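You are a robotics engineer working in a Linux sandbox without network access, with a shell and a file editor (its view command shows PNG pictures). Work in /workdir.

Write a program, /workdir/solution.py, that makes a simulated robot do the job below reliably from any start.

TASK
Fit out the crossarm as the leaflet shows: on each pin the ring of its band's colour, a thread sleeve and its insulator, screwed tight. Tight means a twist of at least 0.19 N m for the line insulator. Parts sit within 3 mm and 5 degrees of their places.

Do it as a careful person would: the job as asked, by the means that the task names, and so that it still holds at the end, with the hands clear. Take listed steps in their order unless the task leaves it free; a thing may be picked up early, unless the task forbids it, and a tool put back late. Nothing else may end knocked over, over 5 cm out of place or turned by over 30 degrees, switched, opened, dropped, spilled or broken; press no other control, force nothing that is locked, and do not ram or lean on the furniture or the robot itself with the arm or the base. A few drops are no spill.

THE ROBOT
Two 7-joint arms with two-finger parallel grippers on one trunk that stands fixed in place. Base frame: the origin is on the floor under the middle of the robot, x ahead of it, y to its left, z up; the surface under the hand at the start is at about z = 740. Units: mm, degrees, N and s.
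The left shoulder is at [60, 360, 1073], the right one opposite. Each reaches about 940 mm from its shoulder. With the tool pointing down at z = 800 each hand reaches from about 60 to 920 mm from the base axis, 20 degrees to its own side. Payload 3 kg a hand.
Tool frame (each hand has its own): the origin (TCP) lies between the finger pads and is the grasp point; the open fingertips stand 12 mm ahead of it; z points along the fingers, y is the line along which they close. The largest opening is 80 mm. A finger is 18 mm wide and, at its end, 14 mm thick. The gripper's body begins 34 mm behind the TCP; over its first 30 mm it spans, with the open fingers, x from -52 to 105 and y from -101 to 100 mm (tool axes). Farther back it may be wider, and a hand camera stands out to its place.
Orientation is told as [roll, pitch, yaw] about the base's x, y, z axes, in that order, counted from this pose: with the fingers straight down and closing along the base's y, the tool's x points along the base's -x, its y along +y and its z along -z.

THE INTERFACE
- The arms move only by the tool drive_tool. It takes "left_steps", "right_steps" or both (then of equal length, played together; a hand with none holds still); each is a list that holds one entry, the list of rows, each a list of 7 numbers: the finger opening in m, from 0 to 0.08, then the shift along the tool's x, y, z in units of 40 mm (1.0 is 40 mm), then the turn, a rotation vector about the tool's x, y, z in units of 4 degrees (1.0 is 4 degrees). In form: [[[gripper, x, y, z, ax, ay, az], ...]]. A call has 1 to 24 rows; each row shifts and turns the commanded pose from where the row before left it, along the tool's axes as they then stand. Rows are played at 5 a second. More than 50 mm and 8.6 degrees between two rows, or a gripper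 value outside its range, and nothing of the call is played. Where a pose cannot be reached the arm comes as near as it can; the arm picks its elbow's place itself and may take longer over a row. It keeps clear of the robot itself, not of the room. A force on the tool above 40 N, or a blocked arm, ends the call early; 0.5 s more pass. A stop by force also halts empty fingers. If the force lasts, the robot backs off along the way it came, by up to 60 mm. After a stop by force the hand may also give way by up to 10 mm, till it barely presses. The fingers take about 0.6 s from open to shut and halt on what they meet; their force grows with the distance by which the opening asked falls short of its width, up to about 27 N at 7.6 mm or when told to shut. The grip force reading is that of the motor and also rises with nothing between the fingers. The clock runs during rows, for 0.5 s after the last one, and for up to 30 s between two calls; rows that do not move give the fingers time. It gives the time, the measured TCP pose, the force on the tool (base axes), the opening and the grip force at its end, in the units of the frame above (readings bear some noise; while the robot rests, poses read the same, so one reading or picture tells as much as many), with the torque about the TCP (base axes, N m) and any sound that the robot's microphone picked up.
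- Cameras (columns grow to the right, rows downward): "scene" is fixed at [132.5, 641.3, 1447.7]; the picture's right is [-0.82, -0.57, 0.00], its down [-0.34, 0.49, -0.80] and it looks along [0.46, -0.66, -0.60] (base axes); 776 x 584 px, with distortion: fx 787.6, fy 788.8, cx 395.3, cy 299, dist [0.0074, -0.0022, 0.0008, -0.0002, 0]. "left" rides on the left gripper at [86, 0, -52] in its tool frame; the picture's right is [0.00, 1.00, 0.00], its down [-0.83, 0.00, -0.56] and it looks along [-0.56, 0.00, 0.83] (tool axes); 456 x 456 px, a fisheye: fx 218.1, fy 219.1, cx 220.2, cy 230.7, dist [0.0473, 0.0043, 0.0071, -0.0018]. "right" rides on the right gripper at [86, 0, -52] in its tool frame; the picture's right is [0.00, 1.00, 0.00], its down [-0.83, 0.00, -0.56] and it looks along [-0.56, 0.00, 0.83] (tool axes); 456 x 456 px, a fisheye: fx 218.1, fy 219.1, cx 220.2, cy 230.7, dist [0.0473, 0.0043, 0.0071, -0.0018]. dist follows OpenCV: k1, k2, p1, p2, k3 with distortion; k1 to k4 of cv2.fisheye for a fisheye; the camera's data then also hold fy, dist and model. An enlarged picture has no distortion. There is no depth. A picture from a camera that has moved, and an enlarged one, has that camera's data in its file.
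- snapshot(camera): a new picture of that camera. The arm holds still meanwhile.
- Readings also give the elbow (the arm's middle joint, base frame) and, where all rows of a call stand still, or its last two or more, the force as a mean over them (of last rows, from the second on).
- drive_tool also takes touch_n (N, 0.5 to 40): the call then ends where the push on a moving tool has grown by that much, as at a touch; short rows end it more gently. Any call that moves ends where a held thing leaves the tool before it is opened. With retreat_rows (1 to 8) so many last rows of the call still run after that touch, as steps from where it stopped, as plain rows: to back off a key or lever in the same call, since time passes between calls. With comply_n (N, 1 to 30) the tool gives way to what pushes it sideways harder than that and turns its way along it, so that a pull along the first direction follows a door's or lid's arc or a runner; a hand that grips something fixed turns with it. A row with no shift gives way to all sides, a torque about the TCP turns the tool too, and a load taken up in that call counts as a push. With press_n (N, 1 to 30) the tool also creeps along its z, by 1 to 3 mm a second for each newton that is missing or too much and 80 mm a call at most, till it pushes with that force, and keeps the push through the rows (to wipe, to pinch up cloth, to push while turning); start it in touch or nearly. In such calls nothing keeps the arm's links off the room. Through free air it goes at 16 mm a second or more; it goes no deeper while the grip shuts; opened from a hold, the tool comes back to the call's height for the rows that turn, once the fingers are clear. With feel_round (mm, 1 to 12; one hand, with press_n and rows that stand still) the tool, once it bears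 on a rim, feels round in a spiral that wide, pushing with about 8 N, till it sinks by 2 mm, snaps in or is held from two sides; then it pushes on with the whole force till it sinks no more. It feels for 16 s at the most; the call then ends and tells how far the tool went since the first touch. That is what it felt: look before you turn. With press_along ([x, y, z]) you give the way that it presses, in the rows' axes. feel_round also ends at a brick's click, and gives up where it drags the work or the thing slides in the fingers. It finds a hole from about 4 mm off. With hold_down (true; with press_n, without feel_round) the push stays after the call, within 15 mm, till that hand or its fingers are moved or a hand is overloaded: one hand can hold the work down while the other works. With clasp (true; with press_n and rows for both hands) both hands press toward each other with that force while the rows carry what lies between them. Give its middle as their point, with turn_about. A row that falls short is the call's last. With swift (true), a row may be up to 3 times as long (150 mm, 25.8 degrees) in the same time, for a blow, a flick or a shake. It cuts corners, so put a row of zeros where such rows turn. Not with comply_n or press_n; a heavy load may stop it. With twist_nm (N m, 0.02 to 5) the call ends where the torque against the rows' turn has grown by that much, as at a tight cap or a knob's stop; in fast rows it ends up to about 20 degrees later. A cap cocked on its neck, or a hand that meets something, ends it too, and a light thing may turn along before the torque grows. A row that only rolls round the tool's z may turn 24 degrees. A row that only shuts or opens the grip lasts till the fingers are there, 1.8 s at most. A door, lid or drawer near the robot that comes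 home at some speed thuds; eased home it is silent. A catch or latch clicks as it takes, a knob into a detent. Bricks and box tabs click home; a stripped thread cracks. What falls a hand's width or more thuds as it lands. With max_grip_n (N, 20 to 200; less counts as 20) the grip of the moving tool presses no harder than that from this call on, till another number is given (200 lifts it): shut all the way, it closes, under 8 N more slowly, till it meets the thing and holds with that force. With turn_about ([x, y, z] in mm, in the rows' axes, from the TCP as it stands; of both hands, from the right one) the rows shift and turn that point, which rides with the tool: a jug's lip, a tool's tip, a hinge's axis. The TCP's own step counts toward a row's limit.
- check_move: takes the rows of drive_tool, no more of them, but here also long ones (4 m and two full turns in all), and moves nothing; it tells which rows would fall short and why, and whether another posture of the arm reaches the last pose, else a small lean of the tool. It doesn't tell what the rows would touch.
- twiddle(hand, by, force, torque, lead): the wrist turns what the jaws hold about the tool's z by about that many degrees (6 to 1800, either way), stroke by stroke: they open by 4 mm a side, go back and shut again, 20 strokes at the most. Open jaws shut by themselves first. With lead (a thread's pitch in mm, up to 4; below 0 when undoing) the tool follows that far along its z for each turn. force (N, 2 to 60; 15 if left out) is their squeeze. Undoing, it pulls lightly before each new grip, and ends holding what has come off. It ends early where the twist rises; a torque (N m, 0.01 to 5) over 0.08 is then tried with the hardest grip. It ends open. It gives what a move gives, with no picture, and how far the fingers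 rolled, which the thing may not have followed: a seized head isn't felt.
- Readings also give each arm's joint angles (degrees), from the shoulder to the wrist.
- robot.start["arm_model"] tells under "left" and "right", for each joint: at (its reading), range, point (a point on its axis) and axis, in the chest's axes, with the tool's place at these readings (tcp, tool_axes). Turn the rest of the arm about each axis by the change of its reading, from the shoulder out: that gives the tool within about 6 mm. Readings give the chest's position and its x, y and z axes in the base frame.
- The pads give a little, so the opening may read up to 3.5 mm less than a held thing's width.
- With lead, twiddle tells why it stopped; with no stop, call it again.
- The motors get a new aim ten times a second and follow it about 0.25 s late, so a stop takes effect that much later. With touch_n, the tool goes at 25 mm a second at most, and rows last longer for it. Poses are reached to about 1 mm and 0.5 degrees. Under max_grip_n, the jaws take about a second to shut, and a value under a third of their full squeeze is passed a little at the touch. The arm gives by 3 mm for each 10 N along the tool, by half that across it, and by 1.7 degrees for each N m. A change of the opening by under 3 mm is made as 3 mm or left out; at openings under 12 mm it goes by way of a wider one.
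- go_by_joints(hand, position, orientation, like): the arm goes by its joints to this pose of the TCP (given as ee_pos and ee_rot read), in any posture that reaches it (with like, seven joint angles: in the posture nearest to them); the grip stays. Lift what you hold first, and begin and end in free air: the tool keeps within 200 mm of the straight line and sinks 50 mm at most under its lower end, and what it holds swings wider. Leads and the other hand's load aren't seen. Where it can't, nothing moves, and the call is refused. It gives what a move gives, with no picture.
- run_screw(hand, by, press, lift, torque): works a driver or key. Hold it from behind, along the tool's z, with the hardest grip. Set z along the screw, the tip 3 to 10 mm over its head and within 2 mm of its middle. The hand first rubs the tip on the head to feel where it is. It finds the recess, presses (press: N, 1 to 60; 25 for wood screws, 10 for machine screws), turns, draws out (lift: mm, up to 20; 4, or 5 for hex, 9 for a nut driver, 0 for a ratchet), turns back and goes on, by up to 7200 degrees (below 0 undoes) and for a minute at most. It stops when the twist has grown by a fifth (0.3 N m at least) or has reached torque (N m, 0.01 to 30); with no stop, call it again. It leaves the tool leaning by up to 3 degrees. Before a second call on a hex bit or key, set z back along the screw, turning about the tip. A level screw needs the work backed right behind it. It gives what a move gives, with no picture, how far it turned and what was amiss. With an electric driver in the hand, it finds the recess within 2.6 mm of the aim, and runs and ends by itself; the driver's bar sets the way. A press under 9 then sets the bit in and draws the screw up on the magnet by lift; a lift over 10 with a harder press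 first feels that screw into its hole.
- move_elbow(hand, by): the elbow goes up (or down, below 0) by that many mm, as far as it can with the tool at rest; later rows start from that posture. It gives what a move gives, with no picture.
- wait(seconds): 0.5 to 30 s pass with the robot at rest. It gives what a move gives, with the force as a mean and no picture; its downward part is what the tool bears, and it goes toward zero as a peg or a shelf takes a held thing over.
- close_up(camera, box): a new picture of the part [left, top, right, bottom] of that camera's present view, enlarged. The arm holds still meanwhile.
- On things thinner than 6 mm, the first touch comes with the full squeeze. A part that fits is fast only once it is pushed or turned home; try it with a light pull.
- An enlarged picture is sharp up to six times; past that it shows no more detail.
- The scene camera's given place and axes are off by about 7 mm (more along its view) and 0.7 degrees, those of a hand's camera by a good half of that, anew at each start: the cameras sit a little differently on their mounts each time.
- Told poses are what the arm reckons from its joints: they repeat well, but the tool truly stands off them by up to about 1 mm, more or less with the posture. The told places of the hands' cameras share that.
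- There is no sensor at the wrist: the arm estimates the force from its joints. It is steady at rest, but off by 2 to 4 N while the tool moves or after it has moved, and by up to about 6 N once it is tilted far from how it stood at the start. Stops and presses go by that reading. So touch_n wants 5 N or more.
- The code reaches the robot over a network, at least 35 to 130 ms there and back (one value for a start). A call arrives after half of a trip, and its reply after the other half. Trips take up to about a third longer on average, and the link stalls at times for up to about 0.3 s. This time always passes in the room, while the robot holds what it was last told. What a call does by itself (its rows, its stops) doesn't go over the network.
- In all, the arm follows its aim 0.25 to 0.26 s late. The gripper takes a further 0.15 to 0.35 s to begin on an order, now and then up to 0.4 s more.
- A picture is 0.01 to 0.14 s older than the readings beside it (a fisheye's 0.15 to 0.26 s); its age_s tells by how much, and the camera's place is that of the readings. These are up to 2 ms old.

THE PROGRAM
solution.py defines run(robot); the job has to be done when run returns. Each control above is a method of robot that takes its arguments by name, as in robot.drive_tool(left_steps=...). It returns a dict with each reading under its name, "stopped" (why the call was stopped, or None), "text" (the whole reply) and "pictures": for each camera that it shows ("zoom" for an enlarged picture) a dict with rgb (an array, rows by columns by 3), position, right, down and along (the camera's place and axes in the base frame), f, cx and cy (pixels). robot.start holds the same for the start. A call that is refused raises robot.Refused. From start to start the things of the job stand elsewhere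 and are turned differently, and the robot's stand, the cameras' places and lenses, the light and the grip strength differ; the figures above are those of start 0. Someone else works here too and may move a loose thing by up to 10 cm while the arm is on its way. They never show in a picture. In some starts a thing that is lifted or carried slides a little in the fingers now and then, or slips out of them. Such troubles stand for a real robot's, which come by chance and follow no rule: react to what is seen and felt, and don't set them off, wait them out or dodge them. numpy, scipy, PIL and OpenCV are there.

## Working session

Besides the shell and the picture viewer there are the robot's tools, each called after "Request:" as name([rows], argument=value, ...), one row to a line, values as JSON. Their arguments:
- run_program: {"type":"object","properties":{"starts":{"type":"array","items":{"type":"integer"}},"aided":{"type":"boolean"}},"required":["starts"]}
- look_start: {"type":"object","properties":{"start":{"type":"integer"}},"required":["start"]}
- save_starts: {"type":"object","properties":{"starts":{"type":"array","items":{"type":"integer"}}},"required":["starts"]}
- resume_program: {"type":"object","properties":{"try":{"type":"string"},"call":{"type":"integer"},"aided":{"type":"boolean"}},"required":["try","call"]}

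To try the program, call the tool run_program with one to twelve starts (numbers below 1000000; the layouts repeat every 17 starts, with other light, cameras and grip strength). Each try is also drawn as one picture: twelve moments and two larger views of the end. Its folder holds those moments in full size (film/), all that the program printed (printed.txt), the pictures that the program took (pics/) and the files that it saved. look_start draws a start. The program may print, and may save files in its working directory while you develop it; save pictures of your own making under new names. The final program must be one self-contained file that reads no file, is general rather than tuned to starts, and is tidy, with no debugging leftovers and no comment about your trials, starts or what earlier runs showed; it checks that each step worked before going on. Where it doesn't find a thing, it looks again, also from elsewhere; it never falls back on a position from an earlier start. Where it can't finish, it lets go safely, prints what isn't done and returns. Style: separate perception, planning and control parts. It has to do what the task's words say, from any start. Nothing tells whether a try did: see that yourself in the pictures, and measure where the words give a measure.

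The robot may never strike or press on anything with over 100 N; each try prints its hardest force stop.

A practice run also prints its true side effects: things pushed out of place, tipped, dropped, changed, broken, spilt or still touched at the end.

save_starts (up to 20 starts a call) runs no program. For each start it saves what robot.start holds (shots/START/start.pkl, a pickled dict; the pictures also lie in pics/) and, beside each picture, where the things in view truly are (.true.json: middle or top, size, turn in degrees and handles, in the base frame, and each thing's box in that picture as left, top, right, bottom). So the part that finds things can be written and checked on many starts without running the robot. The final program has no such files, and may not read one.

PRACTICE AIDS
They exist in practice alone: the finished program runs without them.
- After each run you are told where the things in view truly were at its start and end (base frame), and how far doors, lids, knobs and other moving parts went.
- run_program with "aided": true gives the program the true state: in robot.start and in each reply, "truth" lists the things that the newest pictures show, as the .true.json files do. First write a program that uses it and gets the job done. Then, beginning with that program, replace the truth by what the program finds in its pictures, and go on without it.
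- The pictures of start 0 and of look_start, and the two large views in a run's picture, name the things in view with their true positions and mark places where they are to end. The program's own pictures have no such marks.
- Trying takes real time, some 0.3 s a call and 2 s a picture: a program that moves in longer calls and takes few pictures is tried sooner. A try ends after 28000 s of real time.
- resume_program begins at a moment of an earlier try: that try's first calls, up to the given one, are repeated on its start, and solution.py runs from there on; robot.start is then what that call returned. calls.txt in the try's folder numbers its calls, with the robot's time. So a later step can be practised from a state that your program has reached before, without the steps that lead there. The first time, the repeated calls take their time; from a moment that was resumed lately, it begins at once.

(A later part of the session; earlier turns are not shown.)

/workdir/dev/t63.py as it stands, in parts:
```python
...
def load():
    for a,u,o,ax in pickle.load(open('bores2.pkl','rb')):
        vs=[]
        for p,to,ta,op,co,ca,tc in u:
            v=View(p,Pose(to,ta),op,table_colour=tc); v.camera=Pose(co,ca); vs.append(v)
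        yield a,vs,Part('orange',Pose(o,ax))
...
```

Request:
run_program(starts=[300,301,302,303,304,305,306,307,308,309,310,311])

```text
start 300: the program ran to its end; ended at 934 s after 372 calls; force stops 0; side effects: none; picture: runs/072_start300/film.png
truly, at the start (base frame, mm): phase ring middle [658.0, 18.0, 748.0], turned 101.0 degrees; thread sleeve middle [556.0, -187.0, 755.0], turned 113.0 degrees; phase ring middle [523.0, 67.0, 748.0], turned 101.0 degrees; thread sleeve middle [427.0, -160.0, 755.0], turned 170.0 degrees; phase ring middle [416.0, -28.0, 748.0], turned -132.0 degrees; thread sleeve middle [579.0, -387.0, 755.0], turned 46.0 degrees; phase ring middle [520.0, -110.0, 748.0], turned -52.0 degrees; thread sleeve middle [654.0, -145.0, 755.0], turned -5.0 degrees; line insulator middle [757.0, 332.0, 782.0], turned -75.0 degrees; line insulator middle [719.0, -287.0, 782.0], turned -86.0 degrees; line insulator middle [767.0, -444.0, 782.0], turned 47.0 degrees; line insulator middle [695.0, 226.0, 782.0], turned -94.0 degrees
truly, at the end (base frame, mm): phase ring middle [620.0, 220.0, 806.0], turned -148.0 degrees; phase ring middle [621.0, 20.0, 806.0], turned 40.0 degrees; phase ring middle [620.0, -180.0, 806.0], turned -144.0 degrees; line insulator middle [620.0, 220.0, 866.0], turned -87.0 degrees; line insulator middle [620.0, 20.0, 866.0], turned -65.0 degrees; line insulator middle [620.0, -180.0, 866.0], turned 72.0 degrees; line insulator middle [620.0, -380.0, 866.0], turned -62.0 degrees
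setback: the fingers did not get the ring
done

start 301: the program ran to its end; ended at 888 s after 338 calls; force stops 0; side effects: none; picture: runs/072_start301/film.png
truly, at the start (base frame, mm): phase ring middle [715.0, 82.0, 748.0], turned -48.0 degrees; thread sleeve middle [457.0, 45.0, 755.0], turned -40.0 degrees; phase ring middle [695.0, 149.0, 748.0], turned -8.0 degrees; thread sleeve middle [585.0, 121.0, 755.0], turned 90.0 degrees; phase ring middle [666.0, 479.0, 748.0], turned 1.0 degrees; thread sleeve middle [754.0, 14.0, 755.0], turned 32.0 degrees; phase ring middle [832.0, -244.0, 748.0], turned -111.0 degrees; thread sleeve middle [575.0, 218.0, 755.0], turned -73.0 degrees; line insulator middle [728.0, 332.0, 782.0], turned 8.0 degrees; line insulator middle [727.0, -179.0, 782.0], turned 157.0 degrees; line insulator middle [490.0, -56.0, 782.0], turned 23.0 degrees; line insulator middle [525.0, 423.0, 782.0], turned 173.0 degrees
truly, at the end (base frame, mm): phase ring middle [620.0, 419.0, 806.0], turned -75.0 degrees; phase ring middle [620.0, 220.0, 806.0], turned -65.0 degrees; phase ring middle [620.0, 20.0, 806.0], turned 87.0 degrees; thread sleeve middle [620.0, -181.0, 867.0], turned 3.0 degrees; phase ring middle [620.0, -180.0, 806.0], turned 148.0 degrees; line insulator middle [620.0, 420.0, 866.0], turned 28.0 degrees; line insulator middle [620.0, 20.0, 866.0], turned -159.0 degrees; line insulator middle [620.0, 220.0, 866.0], turned 60.0 degrees; line insulator middle [620.0, -180.0, 866.0], turned -168.0 degrees
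done

start 302: the program ran to its end; ended at 1000 s after 400 calls; force stops 0; side effects: none; picture: runs/072_start302/film.png
truly, at the start (base frame, mm): phase ring middle [729.0, -64.0, 748.0], turned -51.0 degrees; thread sleeve middle [497.0, 65.0, 755.0], turned -110.0 degrees; phase ring middle [536.0, 403.0, 748.0], turned 43.0 degrees; thread sleeve middle [788.0, -131.0, 755.0], turned -109.0 degrees; phase ring middle [579.0, 180.0, 748.0], turned 160.0 degrees; thread sleeve middle [560.0, 50.0, 755.0], turned 76.0 degrees; phase ring middle [743.0, 22.0, 748.0], turned 37.0 degrees; thread sleeve middle [541.0, 120.0, 755.0], turned -125.0 degrees; line insulator middle [776.0, 492.0, 782.0], turned 6.0 degrees; line insulator middle [379.0, -117.0, 782.0], turned 146.0 degrees; line insulator middle [817.0, -247.0, 782.0], turned 48.0 degrees; line insulator middle [727.0, 241.0, 782.0], turned -91.0 degrees
truly, at the end (base frame, mm): 
setback: stopped in row 17 (left hand): the held thing left the tool
setback: stopped in row 5 (right hand): the held thing left the tool
setback: the fingers did not get the sleeve
setback: stopped in row 5 (left hand): the held thing left the tool
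done

start 303: the program ran to its end; ended at 976 s after 350 calls; force stops 1, the hardest at 40 N; side effects: none; picture: runs/072_start303/film.png
truly, at the start (base frame, mm): phase ring middle [491.0, -17.0, 748.0], turned -85.0 degrees; thread sleeve middle [617.0, 16.0, 755.0], turned -60.0 degrees; phase ring middle [651.0, 168.0, 748.0], turned -72.0 degrees; thread sleeve middle [405.0, 143.0, 755.0], turned 47.0 degrees; phase ring middle [524.0, 166.0, 748.0], turned 56.0 degrees; thread sleeve middle [533.0, 92.0, 755.0], turned -173.0 degrees; phase ring middle [450.0, -131.0, 748.0], turned 41.0 degrees; thread sleeve middle [684.0, 37.0, 755.0], turned -14.0 degrees; line insulator middle [725.0, 434.0, 782.0], turned -54.0 degrees; line insulator middle [680.0, -112.0, 782.0], turned -57.0 degrees; line insulator middle [840.0, -231.0, 782.0], turned -120.0 degrees; line insulator middle [441.0, 351.0, 782.0], turned 106.0 degrees
truly, at the end (base frame, mm): phase ring middle [570.0, 370.0, 806.0], turned -110.0 degrees; phase ring middle [569.0, 170.0, 806.0], turned 34.0 degrees; phase ring middle [570.0, -30.0, 806.0], turned -7.0 degrees; phase ring middle [570.0, -231.0, 806.0], turned 58.0 degrees; line insulator middle [570.0, 370.0, 866.0], turned -55.0 degrees; line insulator middle [570.0, 170.0, 866.0], turned -32.0 degrees; line insulator middle [570.0, -30.0, 866.0], turned -108.0 degrees; line insulator middle [570.0, -230.0, 866.0], turned 18.0 degrees
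setback: the insulator is out of the right hand's sight
done

start 304: the program ran to its end; ended at 596 s after 534 calls; force stops 0; side effects: arm sleeve1 is still touched; picture: runs/072_start304/film.png
truly, at the start (base frame, mm): phase ring middle [536.0, 34.0, 748.0], turned -81.0 degrees; thread sleeve middle [464.0, 65.0, 755.0], turned 87.0 degrees; phase ring middle [448.0, 225.0, 748.0], turned 50.0 degrees; thread sleeve middle [545.0, 122.0, 755.0], turned 51.0 degrees; phase ring middle [541.0, -79.0, 748.0], turned 31.0 degrees; thread sleeve middle [489.0, -252.0, 755.0], turned -137.0 degrees; phase ring middle [684.0, 29.0, 748.0], turned -1.0 degrees; thread sleeve middle [514.0, -137.0, 755.0], turned -5.0 degrees; line insulator middle [691.0, 339.0, 782.0], turned 145.0 degrees; line insulator middle [749.0, -87.0, 782.0], turned 105.0 degrees; line insulator middle [740.0, -294.0, 782.0], turned -37.0 degrees; line insulator middle [720.0, 112.0, 782.0], turned -79.0 degrees
truly, at the end (base frame, mm): phase ring middle [620.0, 320.0, 806.0], turned -135.0 degrees; thread sleeve middle [486.0, 456.0, 1083.0], turned -121.0 degrees; phase ring middle [620.0, 119.0, 806.0], turned 35.0 degrees; thread sleeve middle [620.0, 320.0, 867.0], turned 5.0 degrees; phase ring middle [621.0, -80.0, 806.0], turned 105.0 degrees; thread sleeve middle [489.0, -252.0, 755.0], turned -137.0 degrees; phase ring middle [620.0, -281.0, 806.0], turned 42.0 degrees; thread sleeve middle [514.0, -137.0, 755.0], turned -5.0 degrees; line insulator middle [691.0, 339.0, 782.0], turned 145.0 degrees; line insulator middle [749.0, -87.0, 782.0], turned 105.0 degrees; line insulator middle [740.0, -294.0, 782.0], turned -37.0 degrees; line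 insulator middle [720.0, 112.0, 782.0], turned -79.0 degrees
as refused: it found no way there; nothing moved
setback: go_by_joints was refused: it found no way there; nothing moved
setback: go_by_joints was refused: it found no way there; nothing moved
setback: go_by_joints was refused: it found no way there; nothing moved
setback: go_by_joints was refused: it found no way there; nothing moved
setback: go_by_joints was refused: it found no way there; nothing moved
setback: go_by_joints was refused: it found no way there; nothing moved
setback: go_by_joints was refused: it found no way there; nothing moved
setback: go_by_joints was refused: it found no way there; nothing moved
setback: go_by_joints was refused: it found no way there; nothing moved
setback: go_by_joints was refused: it found no way there; nothing moved
setback: go_by_joints was refused: it found no way there; nothing moved
setback: go_by_joints was refused: it found no way there; nothing moved
setback: go_by_joints was refused: it found no way there; nothing moved
setback: go_by_joints was refused: it found no way there; nothing moved
setback: go_by_joints was refused: it found no way there; nothing moved
setback: go_by_joints was refused: it found no way there; nothing moved
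setback: go_by_joints was refused: it found no way there; nothing moved
setback: go_by_joints was refused: it found no way there; nothing moved
setback: go_by_joints was refused: it found no way there; nothing moved
setback: go_by_joints was refused: it found no way there; nothing moved
setback: go_by_joints was refused: it found no way there; nothing moved
setback: go_by_joints was refused: it found no way there; nothing moved
setback: go_by_joints was refused: it found no way there; nothing moved
setback: go_by_joints was refused: it found no way there; nothing moved
setback: go_by_joints was refused: it found no way there; nothing moved
setback: go_by_joints was refused: it found no way there; nothing moved
setback: go_by_joints was refused: it found no way there; nothing moved
setback: go_by_joints was refused: it found no way there; nothing moved
setback: go_by_joints was refused: it found no way there; nothing moved
setback: go_by_joints was refused: it found no way there; nothing moved
setback: go_by_joints was refused: it found no way there; nothing moved
not done: the sleeve on the green pin, the sleeve on the red pin, the sleeve on the blue pin, the insulator on the yellow pin, the insulator on the green pin, the insulator on the red pin, the insulator on the blue pin

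start 305: the program ran to its end; ended at 1248 s after 500 calls; force stops 0; side effects: none; picture: runs/072_start305/film.png
truly, at the start (base frame, mm): phase ring middle [484.0, -84.0, 748.0], turned 90.0 degrees; thread sleeve middle [710.0, -44.0, 755.0], turned 179.0 degrees; phase ring middle [510.0, 87.0, 748.0], turned -153.0 degrees; thread sleeve middle [682.0, 12.0, 755.0], turned 22.0 degrees; phase ring middle [414.0, 112.0, 748.0], turned 62.0 degrees; thread sleeve middle [455.0, -198.0, 755.0], turned 39.0 degrees; phase ring middle [611.0, -85.0, 748.0], turned 22.0 degrees; thread sleeve middle [665.0, -376.0, 755.0], turned 95.0 degrees; line insulator middle [678.0, 361.0, 782.0], turned 96.0 degrees; line insulator middle [686.0, -241.0, 782.0], turned -149.0 degrees; line insulator middle [339.0, -196.0, 782.0], turned -71.0 degrees; line insulator middle [773.0, 250.0, 782.0], turned -175.0 degrees; leaflet middle [860.0, -23.0, 873.0], turned -89.0 degrees
truly, at the end (base frame, mm): phase ring middle [570.0, 270.0, 806.0], turned 151.0 degrees; phase ring middle [570.0, 70.0, 806.0], turned 118.0 degrees; phase ring middle [570.0, -130.0, 806.0], turned 41.0 degrees; line insulator middle [570.0, 270.0, 866.0], turned 67.0 degrees; line insulator middle [570.0, -130.0, 866.0], turned -147.0 degrees; line insulator middle [570.0, 70.0, 866.0], turned -35.0 degrees; line insulator middle [570.0, -330.0, 866.0], turned 84.0 degrees
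setback: stopped in row 9 (left hand): the held thing left the tool
setback: stopped in row 5 (right hand): the held thing left the tool
setback: stopped in row 2 (right hand): the arm was blocked
setback: stopped in row 2 (right hand): the arm was blocked
done

start 306: the program ran to its end; ended at 885 s after 337 calls; force stops 0; side effects: none; picture: runs/072_start306/film.png
truly, at the start (base frame, mm): phase ring middle [652.0, -66.0, 748.0], turned -134.0 degrees; thread sleeve middle [633.0, 15.0, 755.0], turned 92.0 degrees; phase ring middle [404.0, 84.0, 748.0], turned 161.0 degrees; thread sleeve middle [528.0, -49.0, 755.0], turned 104.0 degrees; phase ring middle [474.0, 169.0, 748.0], turned 162.0 degrees; thread sleeve middle [453.0, -148.0, 755.0], turned -146.0 degrees; phase ring middle [704.0, -376.0, 748.0], turned 51.0 degrees; thread sleeve middle [537.0, 73.0, 755.0], turned -6.0 degrees; line insulator middle [710.0, 307.0, 782.0], turned -7.0 degrees; line insulator middle [690.0, -166.0, 782.0], turned -138.0 degrees; line insulator middle [422.0, -250.0, 782.0], turned 165.0 degrees; line insulator middle [690.0, 190.0, 782.0], turned -119.0 degrees; leaflet middle [864.0, -30.0, 873.0], turned -90.0 degrees
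truly, at the end (base frame, mm): phase ring middle [570.0, 270.0, 806.0], turned -180.0 degrees; thread sleeve middle [570.0, 70.0, 867.0], turned 19.0 degrees; phase ring middle [569.0, 70.0, 806.0], turned 175.0 degrees; thread sleeve middle [570.0, -131.0, 867.0], turned -180.0 degrees; phase ring middle [570.0, -131.0, 806.0], turned 86.0 degrees; phase ring middle [571.0, -330.0, 806.0], turned 60.0 degrees; thread sleeve middle [570.0, 270.0, 867.0], turned -66.0 degrees; line insulator middle [570.0, 270.0, 866.0], turned -15.0 degrees; line insulator middle [570.0, 70.0, 866.0], turned -100.0 degrees; line insulator middle [570.0, -130.0, 866.0], turned -179.0 degrees; line insulator middle [570.0, -330.0, 866.0], turned -144.0 degrees
setback: the fingers did not get the ring
done

start 307: the program ran to its end; ended at 901 s after 358 calls; force stops 0; side effects: none; picture: runs/072_start307/film.png
truly, at the start (base frame, mm): phase ring middle [414.0, 56.0, 748.0], turned -143.0 degrees; thread sleeve middle [679.0, 300.0, 755.0], turned 117.0 degrees; phase ring middle [616.0, 105.0, 748.0], turned 43.0 degrees; thread sleeve middle [499.0, 249.0, 755.0], turned 26.0 degrees; phase ring middle [481.0, 123.0, 748.0], turned 12.0 degrees; thread sleeve middle [508.0, 59.0, 755.0], turned 160.0 degrees; phase ring middle [625.0, 173.0, 748.0], turned 148.0 degrees; thread sleeve middle [688.0, 9.0, 755.0], turned 19.0 degrees; line insulator middle [836.0, 462.0, 782.0], turned -115.0 degrees; line insulator middle [369.0, -96.0, 782.0], turned 11.0 degrees; line insulator middle [764.0, -238.0, 782.0], turned 164.0 degrees; line insulator middle [358.0, 339.0, 782.0], turned -13.0 degrees
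truly, at the end (base frame, mm): phase ring middle [570.0, 420.0, 806.0], turned -97.0 degrees; phase ring middle [570.0, 220.0, 806.0], turned -16.0 degrees; phase ring middle [569.0, 20.0, 806.0], turned -74.0 degrees; phase ring middle [570.0, -181.0, 806.0], turned -1.0 degrees; line insulator middle [570.0, 420.0, 866.0], turned -156.0 degrees; line insulator middle [570.0, 220.0, 866.0], turned 52.0 degrees; line insulator middle [570.0, 20.0, 866.0], turned 179.0 degrees; line insulator middle [570.0, -180.0, 866.0], turned -146.0 degrees
setback: the fingers did not get the sleeve
done

start 308: the program ran to its end; ended at 953 s after 356 calls; force stops 0; side effects: none; picture: runs/072_start308/film.png
truly, at the start (base frame, mm): phase ring middle [661.0, -56.0, 748.0], turned 98.0 degrees; thread sleeve middle [524.0, 67.0, 755.0], turned 136.0 degrees; phase ring middle [531.0, 255.0, 748.0], turned -116.0 degrees; thread sleeve middle [766.0, 120.0, 755.0], turned -22.0 degrees; phase ring middle [558.0, 4.0, 748.0], turned 48.0 degrees; thread sleeve middle [679.0, 123.0, 755.0], turned -124.0 degrees; phase ring middle [713.0, -348.0, 748.0], turned 101.0 degrees; thread sleeve middle [708.0, 67.0, 755.0], turned 99.0 degrees; line insulator middle [764.0, 382.0, 782.0], turned 63.0 degrees; line insulator middle [717.0, -200.0, 782.0], turned 174.0 degrees; line insulator middle [578.0, -383.0, 782.0], turned 73.0 degrees; line insulator middle [728.0, 224.0, 782.0], turned -102.0 degrees
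truly, at the end (base frame, mm): phase ring middle [620.0, 320.0, 806.0], turned 48.0 degrees; phase ring middle [620.0, 120.0, 806.0], turned -167.0 degrees; phase ring middle [620.0, -81.0, 806.0], turned 118.0 degrees; line insulator middle [620.0, 320.0, 866.0], turned 55.0 degrees; line insulator middle [620.0, 120.0, 866.0], turned -160.0 degrees; line insulator middle [620.0, -80.0, 866.0], turned 99.0 degrees; line insulator middle [620.0, -280.0, 866.0], turned -130.0 degrees
done

start 309: the program ran to its end; ended at 912 s after 338 calls; force stops 1, the hardest at 40 N; side effects: none; picture: runs/072_start309/film.png
truly, at the start (base frame, mm): phase ring middle [349.0, -50.0, 748.0], turned 82.0 degrees; thread sleeve middle [653.0, -2.0, 755.0], turned 82.0 degrees; phase ring middle [525.0, 51.0, 748.0], turned -30.0 degrees; thread sleeve middle [639.0, 80.0, 755.0], turned -18.0 degrees; phase ring middle [467.0, 117.0, 748.0], turned -26.0 degrees; thread sleeve middle [417.0, -34.0, 755.0], turned -6.0 degrees; phase ring middle [472.0, -34.0, 748.0], turned 144.0 degrees; thread sleeve middle [483.0, -141.0, 755.0], turned 44.0 degrees; line insulator middle [662.0, 443.0, 782.0], turned -108.0 degrees; line insulator middle [687.0, -107.0, 782.0], turned -86.0 degrees; line insulator middle [687.0, -317.0, 782.0], turned -90.0 degrees; line insulator middle [695.0, 294.0, 782.0], turned 92.0 degrees
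truly, at the end (base frame, mm): phase ring middle [570.0, 369.0, 806.0], turned 179.0 degrees; phase ring middle [570.0, 171.0, 806.0], turned -97.0 degrees; phase ring middle [570.0, -31.0, 806.0], turned -88.0 degrees; line insulator middle [570.0, 370.0, 866.0], turned -133.0 degrees; line insulator middle [570.0, 170.0, 866.0], turned -16.0 degrees; line insulator middle [570.0, -30.0, 866.0], turned -70.0 degrees; line insulator middle [570.0, -230.0, 866.0], turned 26.0 degrees
done

start 310: the program ran to its end; ended at 862 s after 315 calls; force stops 0; side effects: none; picture: runs/072_start310/film.png
truly, at the start (base frame, mm): phase ring middle [550.0, 173.0, 748.0], turned -147.0 degrees; thread sleeve middle [485.0, 146.0, 755.0], turned 34.0 degrees; phase ring middle [460.0, 299.0, 748.0], turned -108.0 degrees; thread sleeve middle [517.0, 265.0, 755.0], turned 111.0 degrees; phase ring middle [532.0, 67.0, 748.0], turned 14.0 degrees; thread sleeve middle [767.0, 288.0, 755.0], turned -77.0 degrees; phase ring middle [771.0, 138.0, 748.0], turned -3.0 degrees; thread sleeve middle [701.0, 82.0, 755.0], turned 24.0 degrees; line insulator middle [796.0, 502.0, 782.0], turned 12.0 degrees; line insulator middle [715.0, -44.0, 782.0], turned -74.0 degrees; line insulator middle [433.0, -34.0, 782.0], turned -127.0 degrees; line insulator middle [567.0, 489.0, 782.0], turned -127.0 degrees
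truly, at the end (base frame, mm): phase ring middle [620.0, 220.0, 806.0], turned -109.0 degrees; phase ring middle [620.0, 19.0, 806.0], turned -49.0 degrees; phase ring middle [619.0, -180.0, 806.0], turned -69.0 degrees; line insulator middle [620.0, 420.0, 866.0], turned 5.0 degrees; line insulator middle [620.0, 20.0, 866.0], turned -88.0 degrees; line insulator middle [620.0, 220.0, 866.0], turned -89.0 degrees; line insulator middle [620.0, -180.0, 866.0], turned -19.0 degrees
done

start 311: the program ran to its end; ended at 916 s after 347 calls; force stops 0; side effects: none; picture: runs/072_start311/film.png
truly, at the start (base frame, mm): phase ring middle [451.0, -108.0, 748.0], turned 54.0 degrees; thread sleeve middle [751.0, 102.0, 755.0], turned 1.0 degrees; phase ring middle [815.0, 24.0, 748.0], turned 102.0 degrees; thread sleeve middle [621.0, 190.0, 755.0], turned -50.0 degrees; phase ring middle [549.0, -79.0, 748.0], turned 7.0 degrees; thread sleeve middle [541.0, -460.0, 755.0], turned 164.0 degrees; phase ring middle [504.0, -287.0, 748.0], turned 36.0 degrees; thread sleeve middle [610.0, -88.0, 755.0], turned 102.0 degrees; line insulator middle [829.0, 255.0, 782.0], turned -149.0 degrees; line insulator middle [783.0, -304.0, 782.0], turned -109.0 degrees; line insulator middle [646.0, -568.0, 782.0], turned -35.0 degrees; line insulator middle [733.0, -146.0, 782.0], turned -53.0 degrees
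truly, at the end (base frame, mm): phase ring middle [670.0, 170.0, 806.0], turned 88.0 degrees; thread sleeve middle [670.0, -30.0, 867.0], turned -73.0 degrees; phase ring middle [671.0, -30.0, 806.0], turned 161.0 degrees; thread sleeve middle [670.0, 169.0, 867.0], turned -106.0 degrees; phase ring middle [670.0, -230.0, 806.0], turned 46.0 degrees; thread sleeve middle [670.0, -430.0, 867.0], turned -170.0 degrees; phase ring middle [670.0, -430.0, 806.0], turned 20.0 degrees; thread sleeve middle [670.0, -230.0, 867.0], turned 163.0 degrees; line insulator middle [670.0, 170.0, 866.0], turned -163.0 degrees; line insulator middle [670.0, -30.0, 866.0], turned -67.0 degrees; line insulator middle [670.0, -230.0, 866.0], turned -11.0 degrees; line insulator middle [670.0, -430.0, 866.0], turned -21.0 degrees
setback: stopped in row 5 (left hand): the held thing left the tool
setback: stopped in row 4 (right hand): the held thing left the tool
done
```

```bash
cd /workdir/runs; head -8 072_start304/printed.txt; sort 072_start304/printed.txt | uniq -c; sed -n '195,240p' 072_start304/calls.txt | cut -c1-160; ls 072_start304/pics/*.png | tail -8
```

```text
setback: stopped in row 6 (right hand): the held thing left the tool
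setback: the left arm fell short by 9 mm and 10 degrees
setback: the left arm cannot be raised
setback: the left arm cannot be raised
setback: the left arm cannot be raised
setback: go_by_joints was refused: it found no way there; nothing moved
setback: go_by_joints was refused: it found no way there; nothing moved
setback: go_by_joints was refused: it found no way there; nothing moved
      1 not done: the sleeve on the green pin, the sleeve on the red pin, the sleeve on the blue pin, the insulator on the yellow pin, the insulator on the green pin, the insulator on the red pin, the insulator on the blue pin
    106 setback: go_by_joints was refused: it found no way there; nothing moved
      1 setback: stopped in row 6 (right hand): the held thing left the tool
      3 setback: the left arm cannot be raised
      1 setback: the left arm fell short by 9 mm and 10 degrees
195 347.9 s drive_tool
196 348.0 s snapshot
197 348.2 s close_up
198 348.4 s check_move
199 351.8 s drive_tool
200 351.9 s close_up
201 352.8 s check_move
202 355.3 s drive_tool
203 355.4 s close_up
204 355.8 s check_move
205 362.0 s drive_tool
206 364.1 s drive_tool
207 368.7 s drive_tool
208 369.9 s drive_tool
209 375.3 s drive_tool
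210 376.8 s drive_tool
211 377.8 s drive_tool
212 378.5 s drive_tool
213 379.5 s drive_tool
214 380.3 s drive_tool
215 381.0 s drive_tool
216 381.8 s drive_tool
217 382.6 s drive_tool
218 383.5 s drive_tool
219 384.4 s drive_tool
220 385.5 s drive_tool
221 386.4 s drive_tool
222 387.5 s drive_tool
223 388.4 s drive_tool
224 389.5 s drive_tool
225 390.4 s drive_tool
226 391.5 s drive_tool
227 392.5 s drive_tool
228 393.7 s drive_tool
229 394.6 s drive_tool
230 395.8 s drive_tool
231 396.6 s drive_tool
232 397.8 s drive_tool
233 398.6 s drive_tool
234 399.8 s drive_tool
235 400.8 s drive_tool
236 402.0 s drive_tool
237 402.9 s drive_tool
238 404.1 s drive_tool
239 405.0 s drive_tool
240 406.1 s drive_tool
072_start304/pics/210_zoom.png
072_start304/pics/215_right.png
072_start304/pics/216_zoom.png
072_start304/pics/227_right.png
072_start304/pics/231_left.png
072_start304/pics/232_zoom.png
072_start304/pics/235_zoom.png
072_start304/pics/239_zoom.png
```

View /workdir/runs/072_start304/film.png

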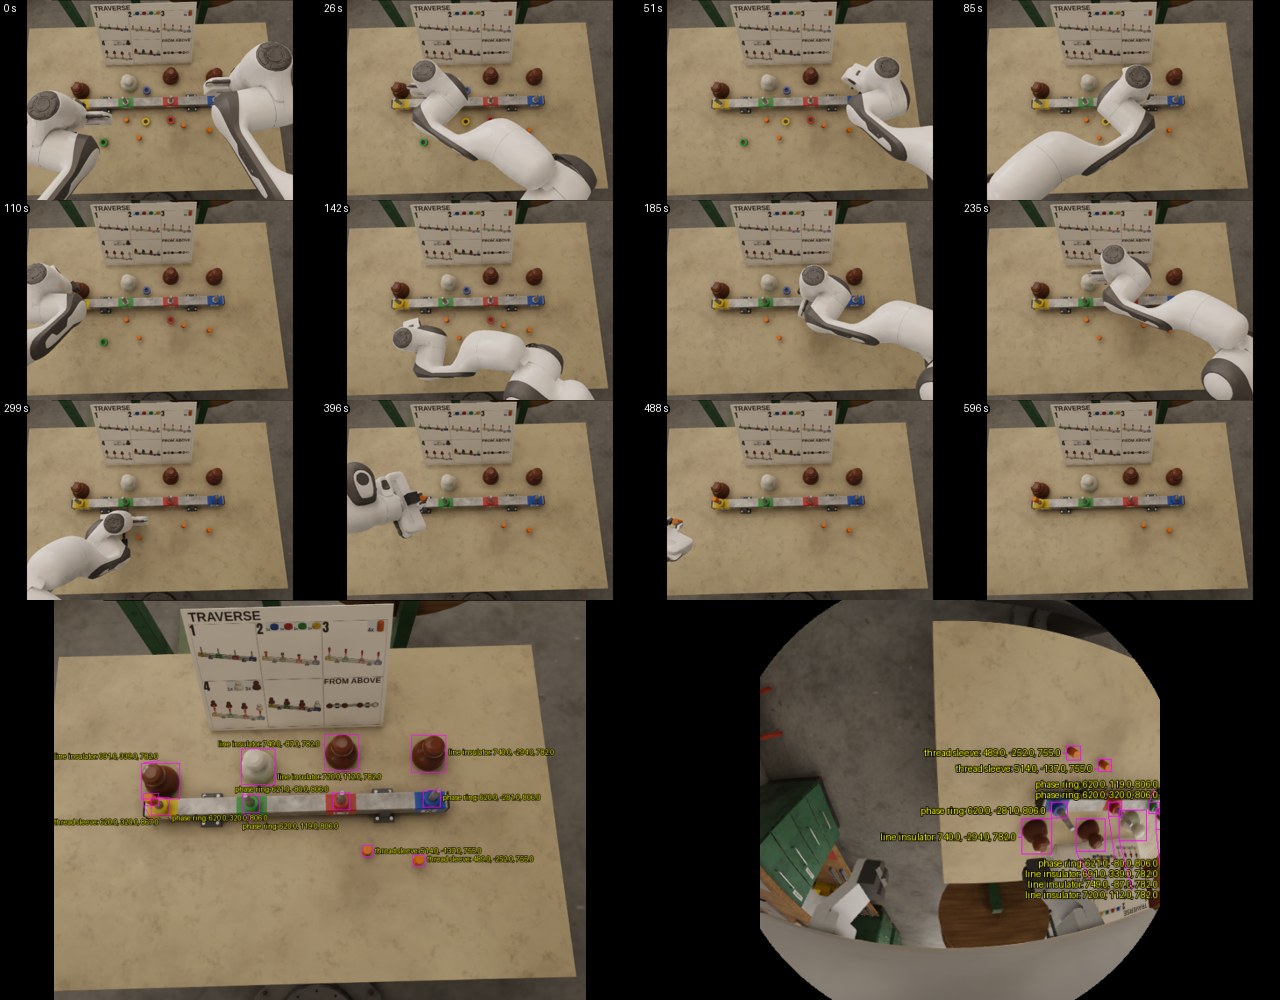

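View /workdir/runs/072_start302/film.png

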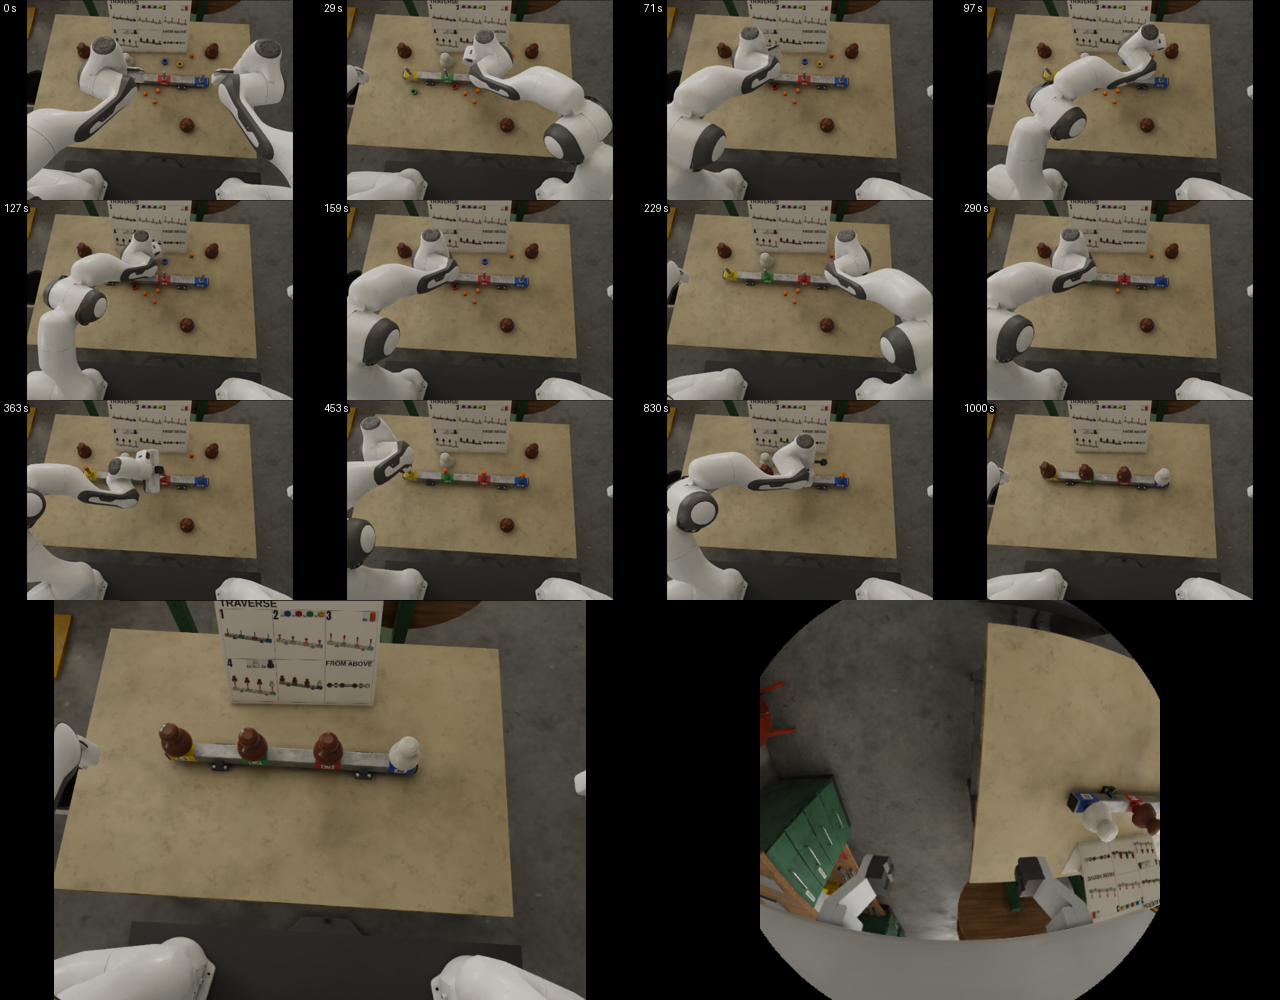

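```bash
cd /workdir/dev; cat exp_near.py; cat > /workdir/solution.py <<'E'
def run(robot):
    print(robot.start["text"][:1800])
    m=robot.start.get("arm_model")
    if m: print([j["range"] for j in m["left"]["joints"]] if "joints" in m["left"] else m["left"])
E
python3 - <<'E'
import pickle,glob
f=sorted(glob.glob('/workdir/shots/*/start.pkl'))[0]
m=pickle.load(open(f,'rb'))['arm_model']
print(m['left']); print(m['right'])
E
```

```text
def run(robot):
    st = dict(robot.start); st["pictures"] = {h: robot.snapshot(camera=h)["pictures"][h] for h in HANDS}; robot.start = st
    job = Job(robot)
    pins=[Pin(c,Pose(np.array([620,320-200*i,740.]),turn(UP,-90))) for i,c in enumerate(BAND_COLOURS)]
    for p in pins: p.seen_by={h:p.pose for h in HANDS}; p.mounted=['ring','sleeve']; p.done=['ring','sleeve']
    for p in pins[:3]: p.mounted.append('insulator'); p.done.append('insulator')
    del pins[3].seen_by['left']
    b=job.bench=Bench(pins); b.leaflet=Pose(np.array([816,9,740.]),turn(UP,1))
    job.arms['right'].mount=np.array([-0.01, 1.36, 2.18, 0.45, -0.58, 0.08]); job.arms['left'].mount=np.array([-5.36, 1.49, 3.05, 0.15, -0.48, 0.42])
    job.learn_bench=lambda: None
    print(job.do())
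{'at': [15.35, 15.95, 5.47, 102.07, -1.7, 62.06, 21.39], 'range': [[-164.0, 164.0], [-99.0, 99.0], [-164.0, 164.0], [6.0, 174.0], [-164.0, 164.0], [-33.0, 179.0], [-209.0, 119.0]], 'point': [[60.0, 360.0, 0.0], [60.0, 360.0, 0.0], [143.7, 337.0, 303.8], [217.8, 308.5, 281.3], [570.5, 172.9, 174.2], [570.5, 172.9, 174.2], [652.4, 140.8, 67.2]], 'axis': [[0.0, 0.0, -1.0], [0.2647, 0.9643, 0.0], [-0.265, 0.0728, -0.9615], [0.3519, 0.9357, -0.0262], [-0.8225, 0.3225, 0.4685], [0.365, 0.931, 0.0001], [0.0, -0.0001, 1.0]], 'slides': [False, False, False, False, False, False, False], 'tcp': [652.4, 140.8, -32.8], 'tool_axes': [[-1.0, 0.0004, 0.0], [0.0004, 1.0, 0.0001], [0.0, 0.0001, -1.0]]}
{'at': [-6.33, -22.05, 0.6, 143.42, 0.26, 58.66, -5.91], 'range': [[-164.0, 164.0], [-99.0, 99.0], [-164.0, 164.0], [6.0, 174.0], [-164.0, 164.0], [-33.0, 179.0], [-209.0, 119.0]], 'point': [[60.0, -360.0, 0.0], [60.0, -360.0, 0.0], [-57.9, -346.9, 292.9], [18.2, -354.5, 323.9], [387.1, -392.3, 194.4], [387.1, -392.3, 194.4], [474.5, -401.4, 87.4]], 'axis': [[0.0, 0.0, 1.0], [0.1102, 0.9939, 0.0], [-0.3731, 0.0414, 0.9269], [0.1006, 0.9949, -0.0039], [0.8493, -0.0879, -0.5206], [0.103, 0.9947, 0.0], [-0.0005, 0.0001, -1.0]], 'slides': [False, False, False, False, False, False, False], 'tcp': [474.5, -401.4, -12.6], 'tool_axes': [[-1.0, 0.0, 0.0005], [0.0, 1.0, 0.0001], [-0.0005, 0.0001, -1.0]]}
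```

Request:
resume_program(try="072_start304", call=209)

```text
start 304: the program ran to its end; ended at 375 s after 0 calls; force stops 0; side effects: arm sleeve1 is still touched; picture: runs/073_start304/film.png
truly, at the start (base frame, mm): phase ring middle [536.0, 34.0, 748.0], turned -81.0 degrees; thread sleeve middle [464.0, 65.0, 755.0], turned 87.0 degrees; phase ring middle [448.0, 225.0, 748.0], turned 50.0 degrees; thread sleeve middle [545.0, 122.0, 755.0], turned 51.0 degrees; phase ring middle [541.0, -79.0, 748.0], turned 31.0 degrees; thread sleeve middle [489.0, -252.0, 755.0], turned -137.0 degrees; phase ring middle [684.0, 29.0, 748.0], turned -1.0 degrees; thread sleeve middle [514.0, -137.0, 755.0], turned -5.0 degrees; line insulator middle [691.0, 339.0, 782.0], turned 145.0 degrees; line insulator middle [749.0, -87.0, 782.0], turned 105.0 degrees; line insulator middle [740.0, -294.0, 782.0], turned -37.0 degrees; line insulator middle [720.0, 112.0, 782.0], turned -79.0 degrees
truly, at the end (base frame, mm): phase ring middle [620.0, 320.0, 806.0], turned -135.0 degrees; thread sleeve middle [609.0, 99.0, 910.0], turned 155.0 degrees; phase ring middle [620.0, 119.0, 806.0], turned 35.0 degrees; thread sleeve middle [620.0, 320.0, 867.0], turned 5.0 degrees; phase ring middle [621.0, -80.0, 806.0], turned 105.0 degrees; thread sleeve middle [489.0, -252.0, 755.0], turned -137.0 degrees; phase ring middle [620.0, -281.0, 806.0], turned 42.0 degrees; thread sleeve middle [514.0, -137.0, 755.0], turned -5.0 degrees; line insulator middle [691.0, 339.0, 782.0], turned 145.0 degrees; line insulator middle [749.0, -87.0, 782.0], turned 105.0 degrees; line insulator middle [740.0, -294.0, 782.0], turned -37.0 degrees;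 line insulator middle [720.0, 112.0, 782.0], turned -79.0 degrees; leaflet middle [914.0, 20.0, 873.0], turned -90.0 degrees
time_s: 375.3
left_ee_pos: [604.0, 105.1, 923.4]
left_ee_rot: [28.8, -27.6, -112.3]
left_contact_force: [0.3, -0.4, -0.1]
left_moment: [0.05, 0.18, 0.05]
left_grip_width: 19.6
left_grasp_force: 40.7
left_joint angles: [0.6, 32.5, 9.9, 104.6, -123.7, -31.3, 36.5]
left_elbow: [297.9, 343.2, 1295.9]
right_ee_pos: [450.2, -540.1, 1100.1]
right_ee_rot: [-0.2, 0.1, 0.1]
right_contact_force: [-0.6, 1.0, -1.3]
right_moment: [-0.19, 0.09, -0.15]
right_grip_width: 79.6
right_grasp_force: 0.2
right_joint angles: [-33.6, -22.0, 8.1, 137.1, 3.1, 64.7, -27.5]
right_elbow: [31.1, -327.0, 1397.1]
left joints allow a turn about the tool's z of: [270.0, -80.0]
chest position: [0.2, -0.2, 1073.1]
chest axes: [[1.0, 0.0, 0.0001], [0.0, 1.0, 0.0001], [-0.0001, -0.0001, 1.0]]
{'at': [9.5, -13.33, 8.26, 137.73, 2.35, 55.56, 16.25], 'range': [[-164.0, 164.0], [-99.0, 99.0], [-164.0, 164.0], [6.0, 174.0], [-164.0, 164.0], [-33.0, 179.0], [-209.0, 119.0]], 'point': [[60.0, 360.0, 0.0], [60.0, 360.0, 0.0], [-11.9, 372.0, 307.5], [64.5, 347.2, 326.3], [412.3, 242.5, 176.7], [412.3, 242.5, 176.7], [496.6, 217.9, 69.6]], 'axis': [[0.0, 0.0, -1.0], [0.165, 0.9863, 0.0], [0.2274, -0.038, -0.9731], [0.3012, 0.953, 0.0331], [-0.7912, 0.2303, 0.5665], [0.2791, 0.9603, -0.0007], [0.0013, 0.0003, 1.0]], 'slides': [False, False, False, False, False, False, False], 'tcp': [496.5, 217.9, -30.4], 'tool_axes': [[-1.0, -0.0008, 0.0013], [-0.0008, 1.0, -0.0003], [-0.0013, -0.0003, -1.0]]}
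```

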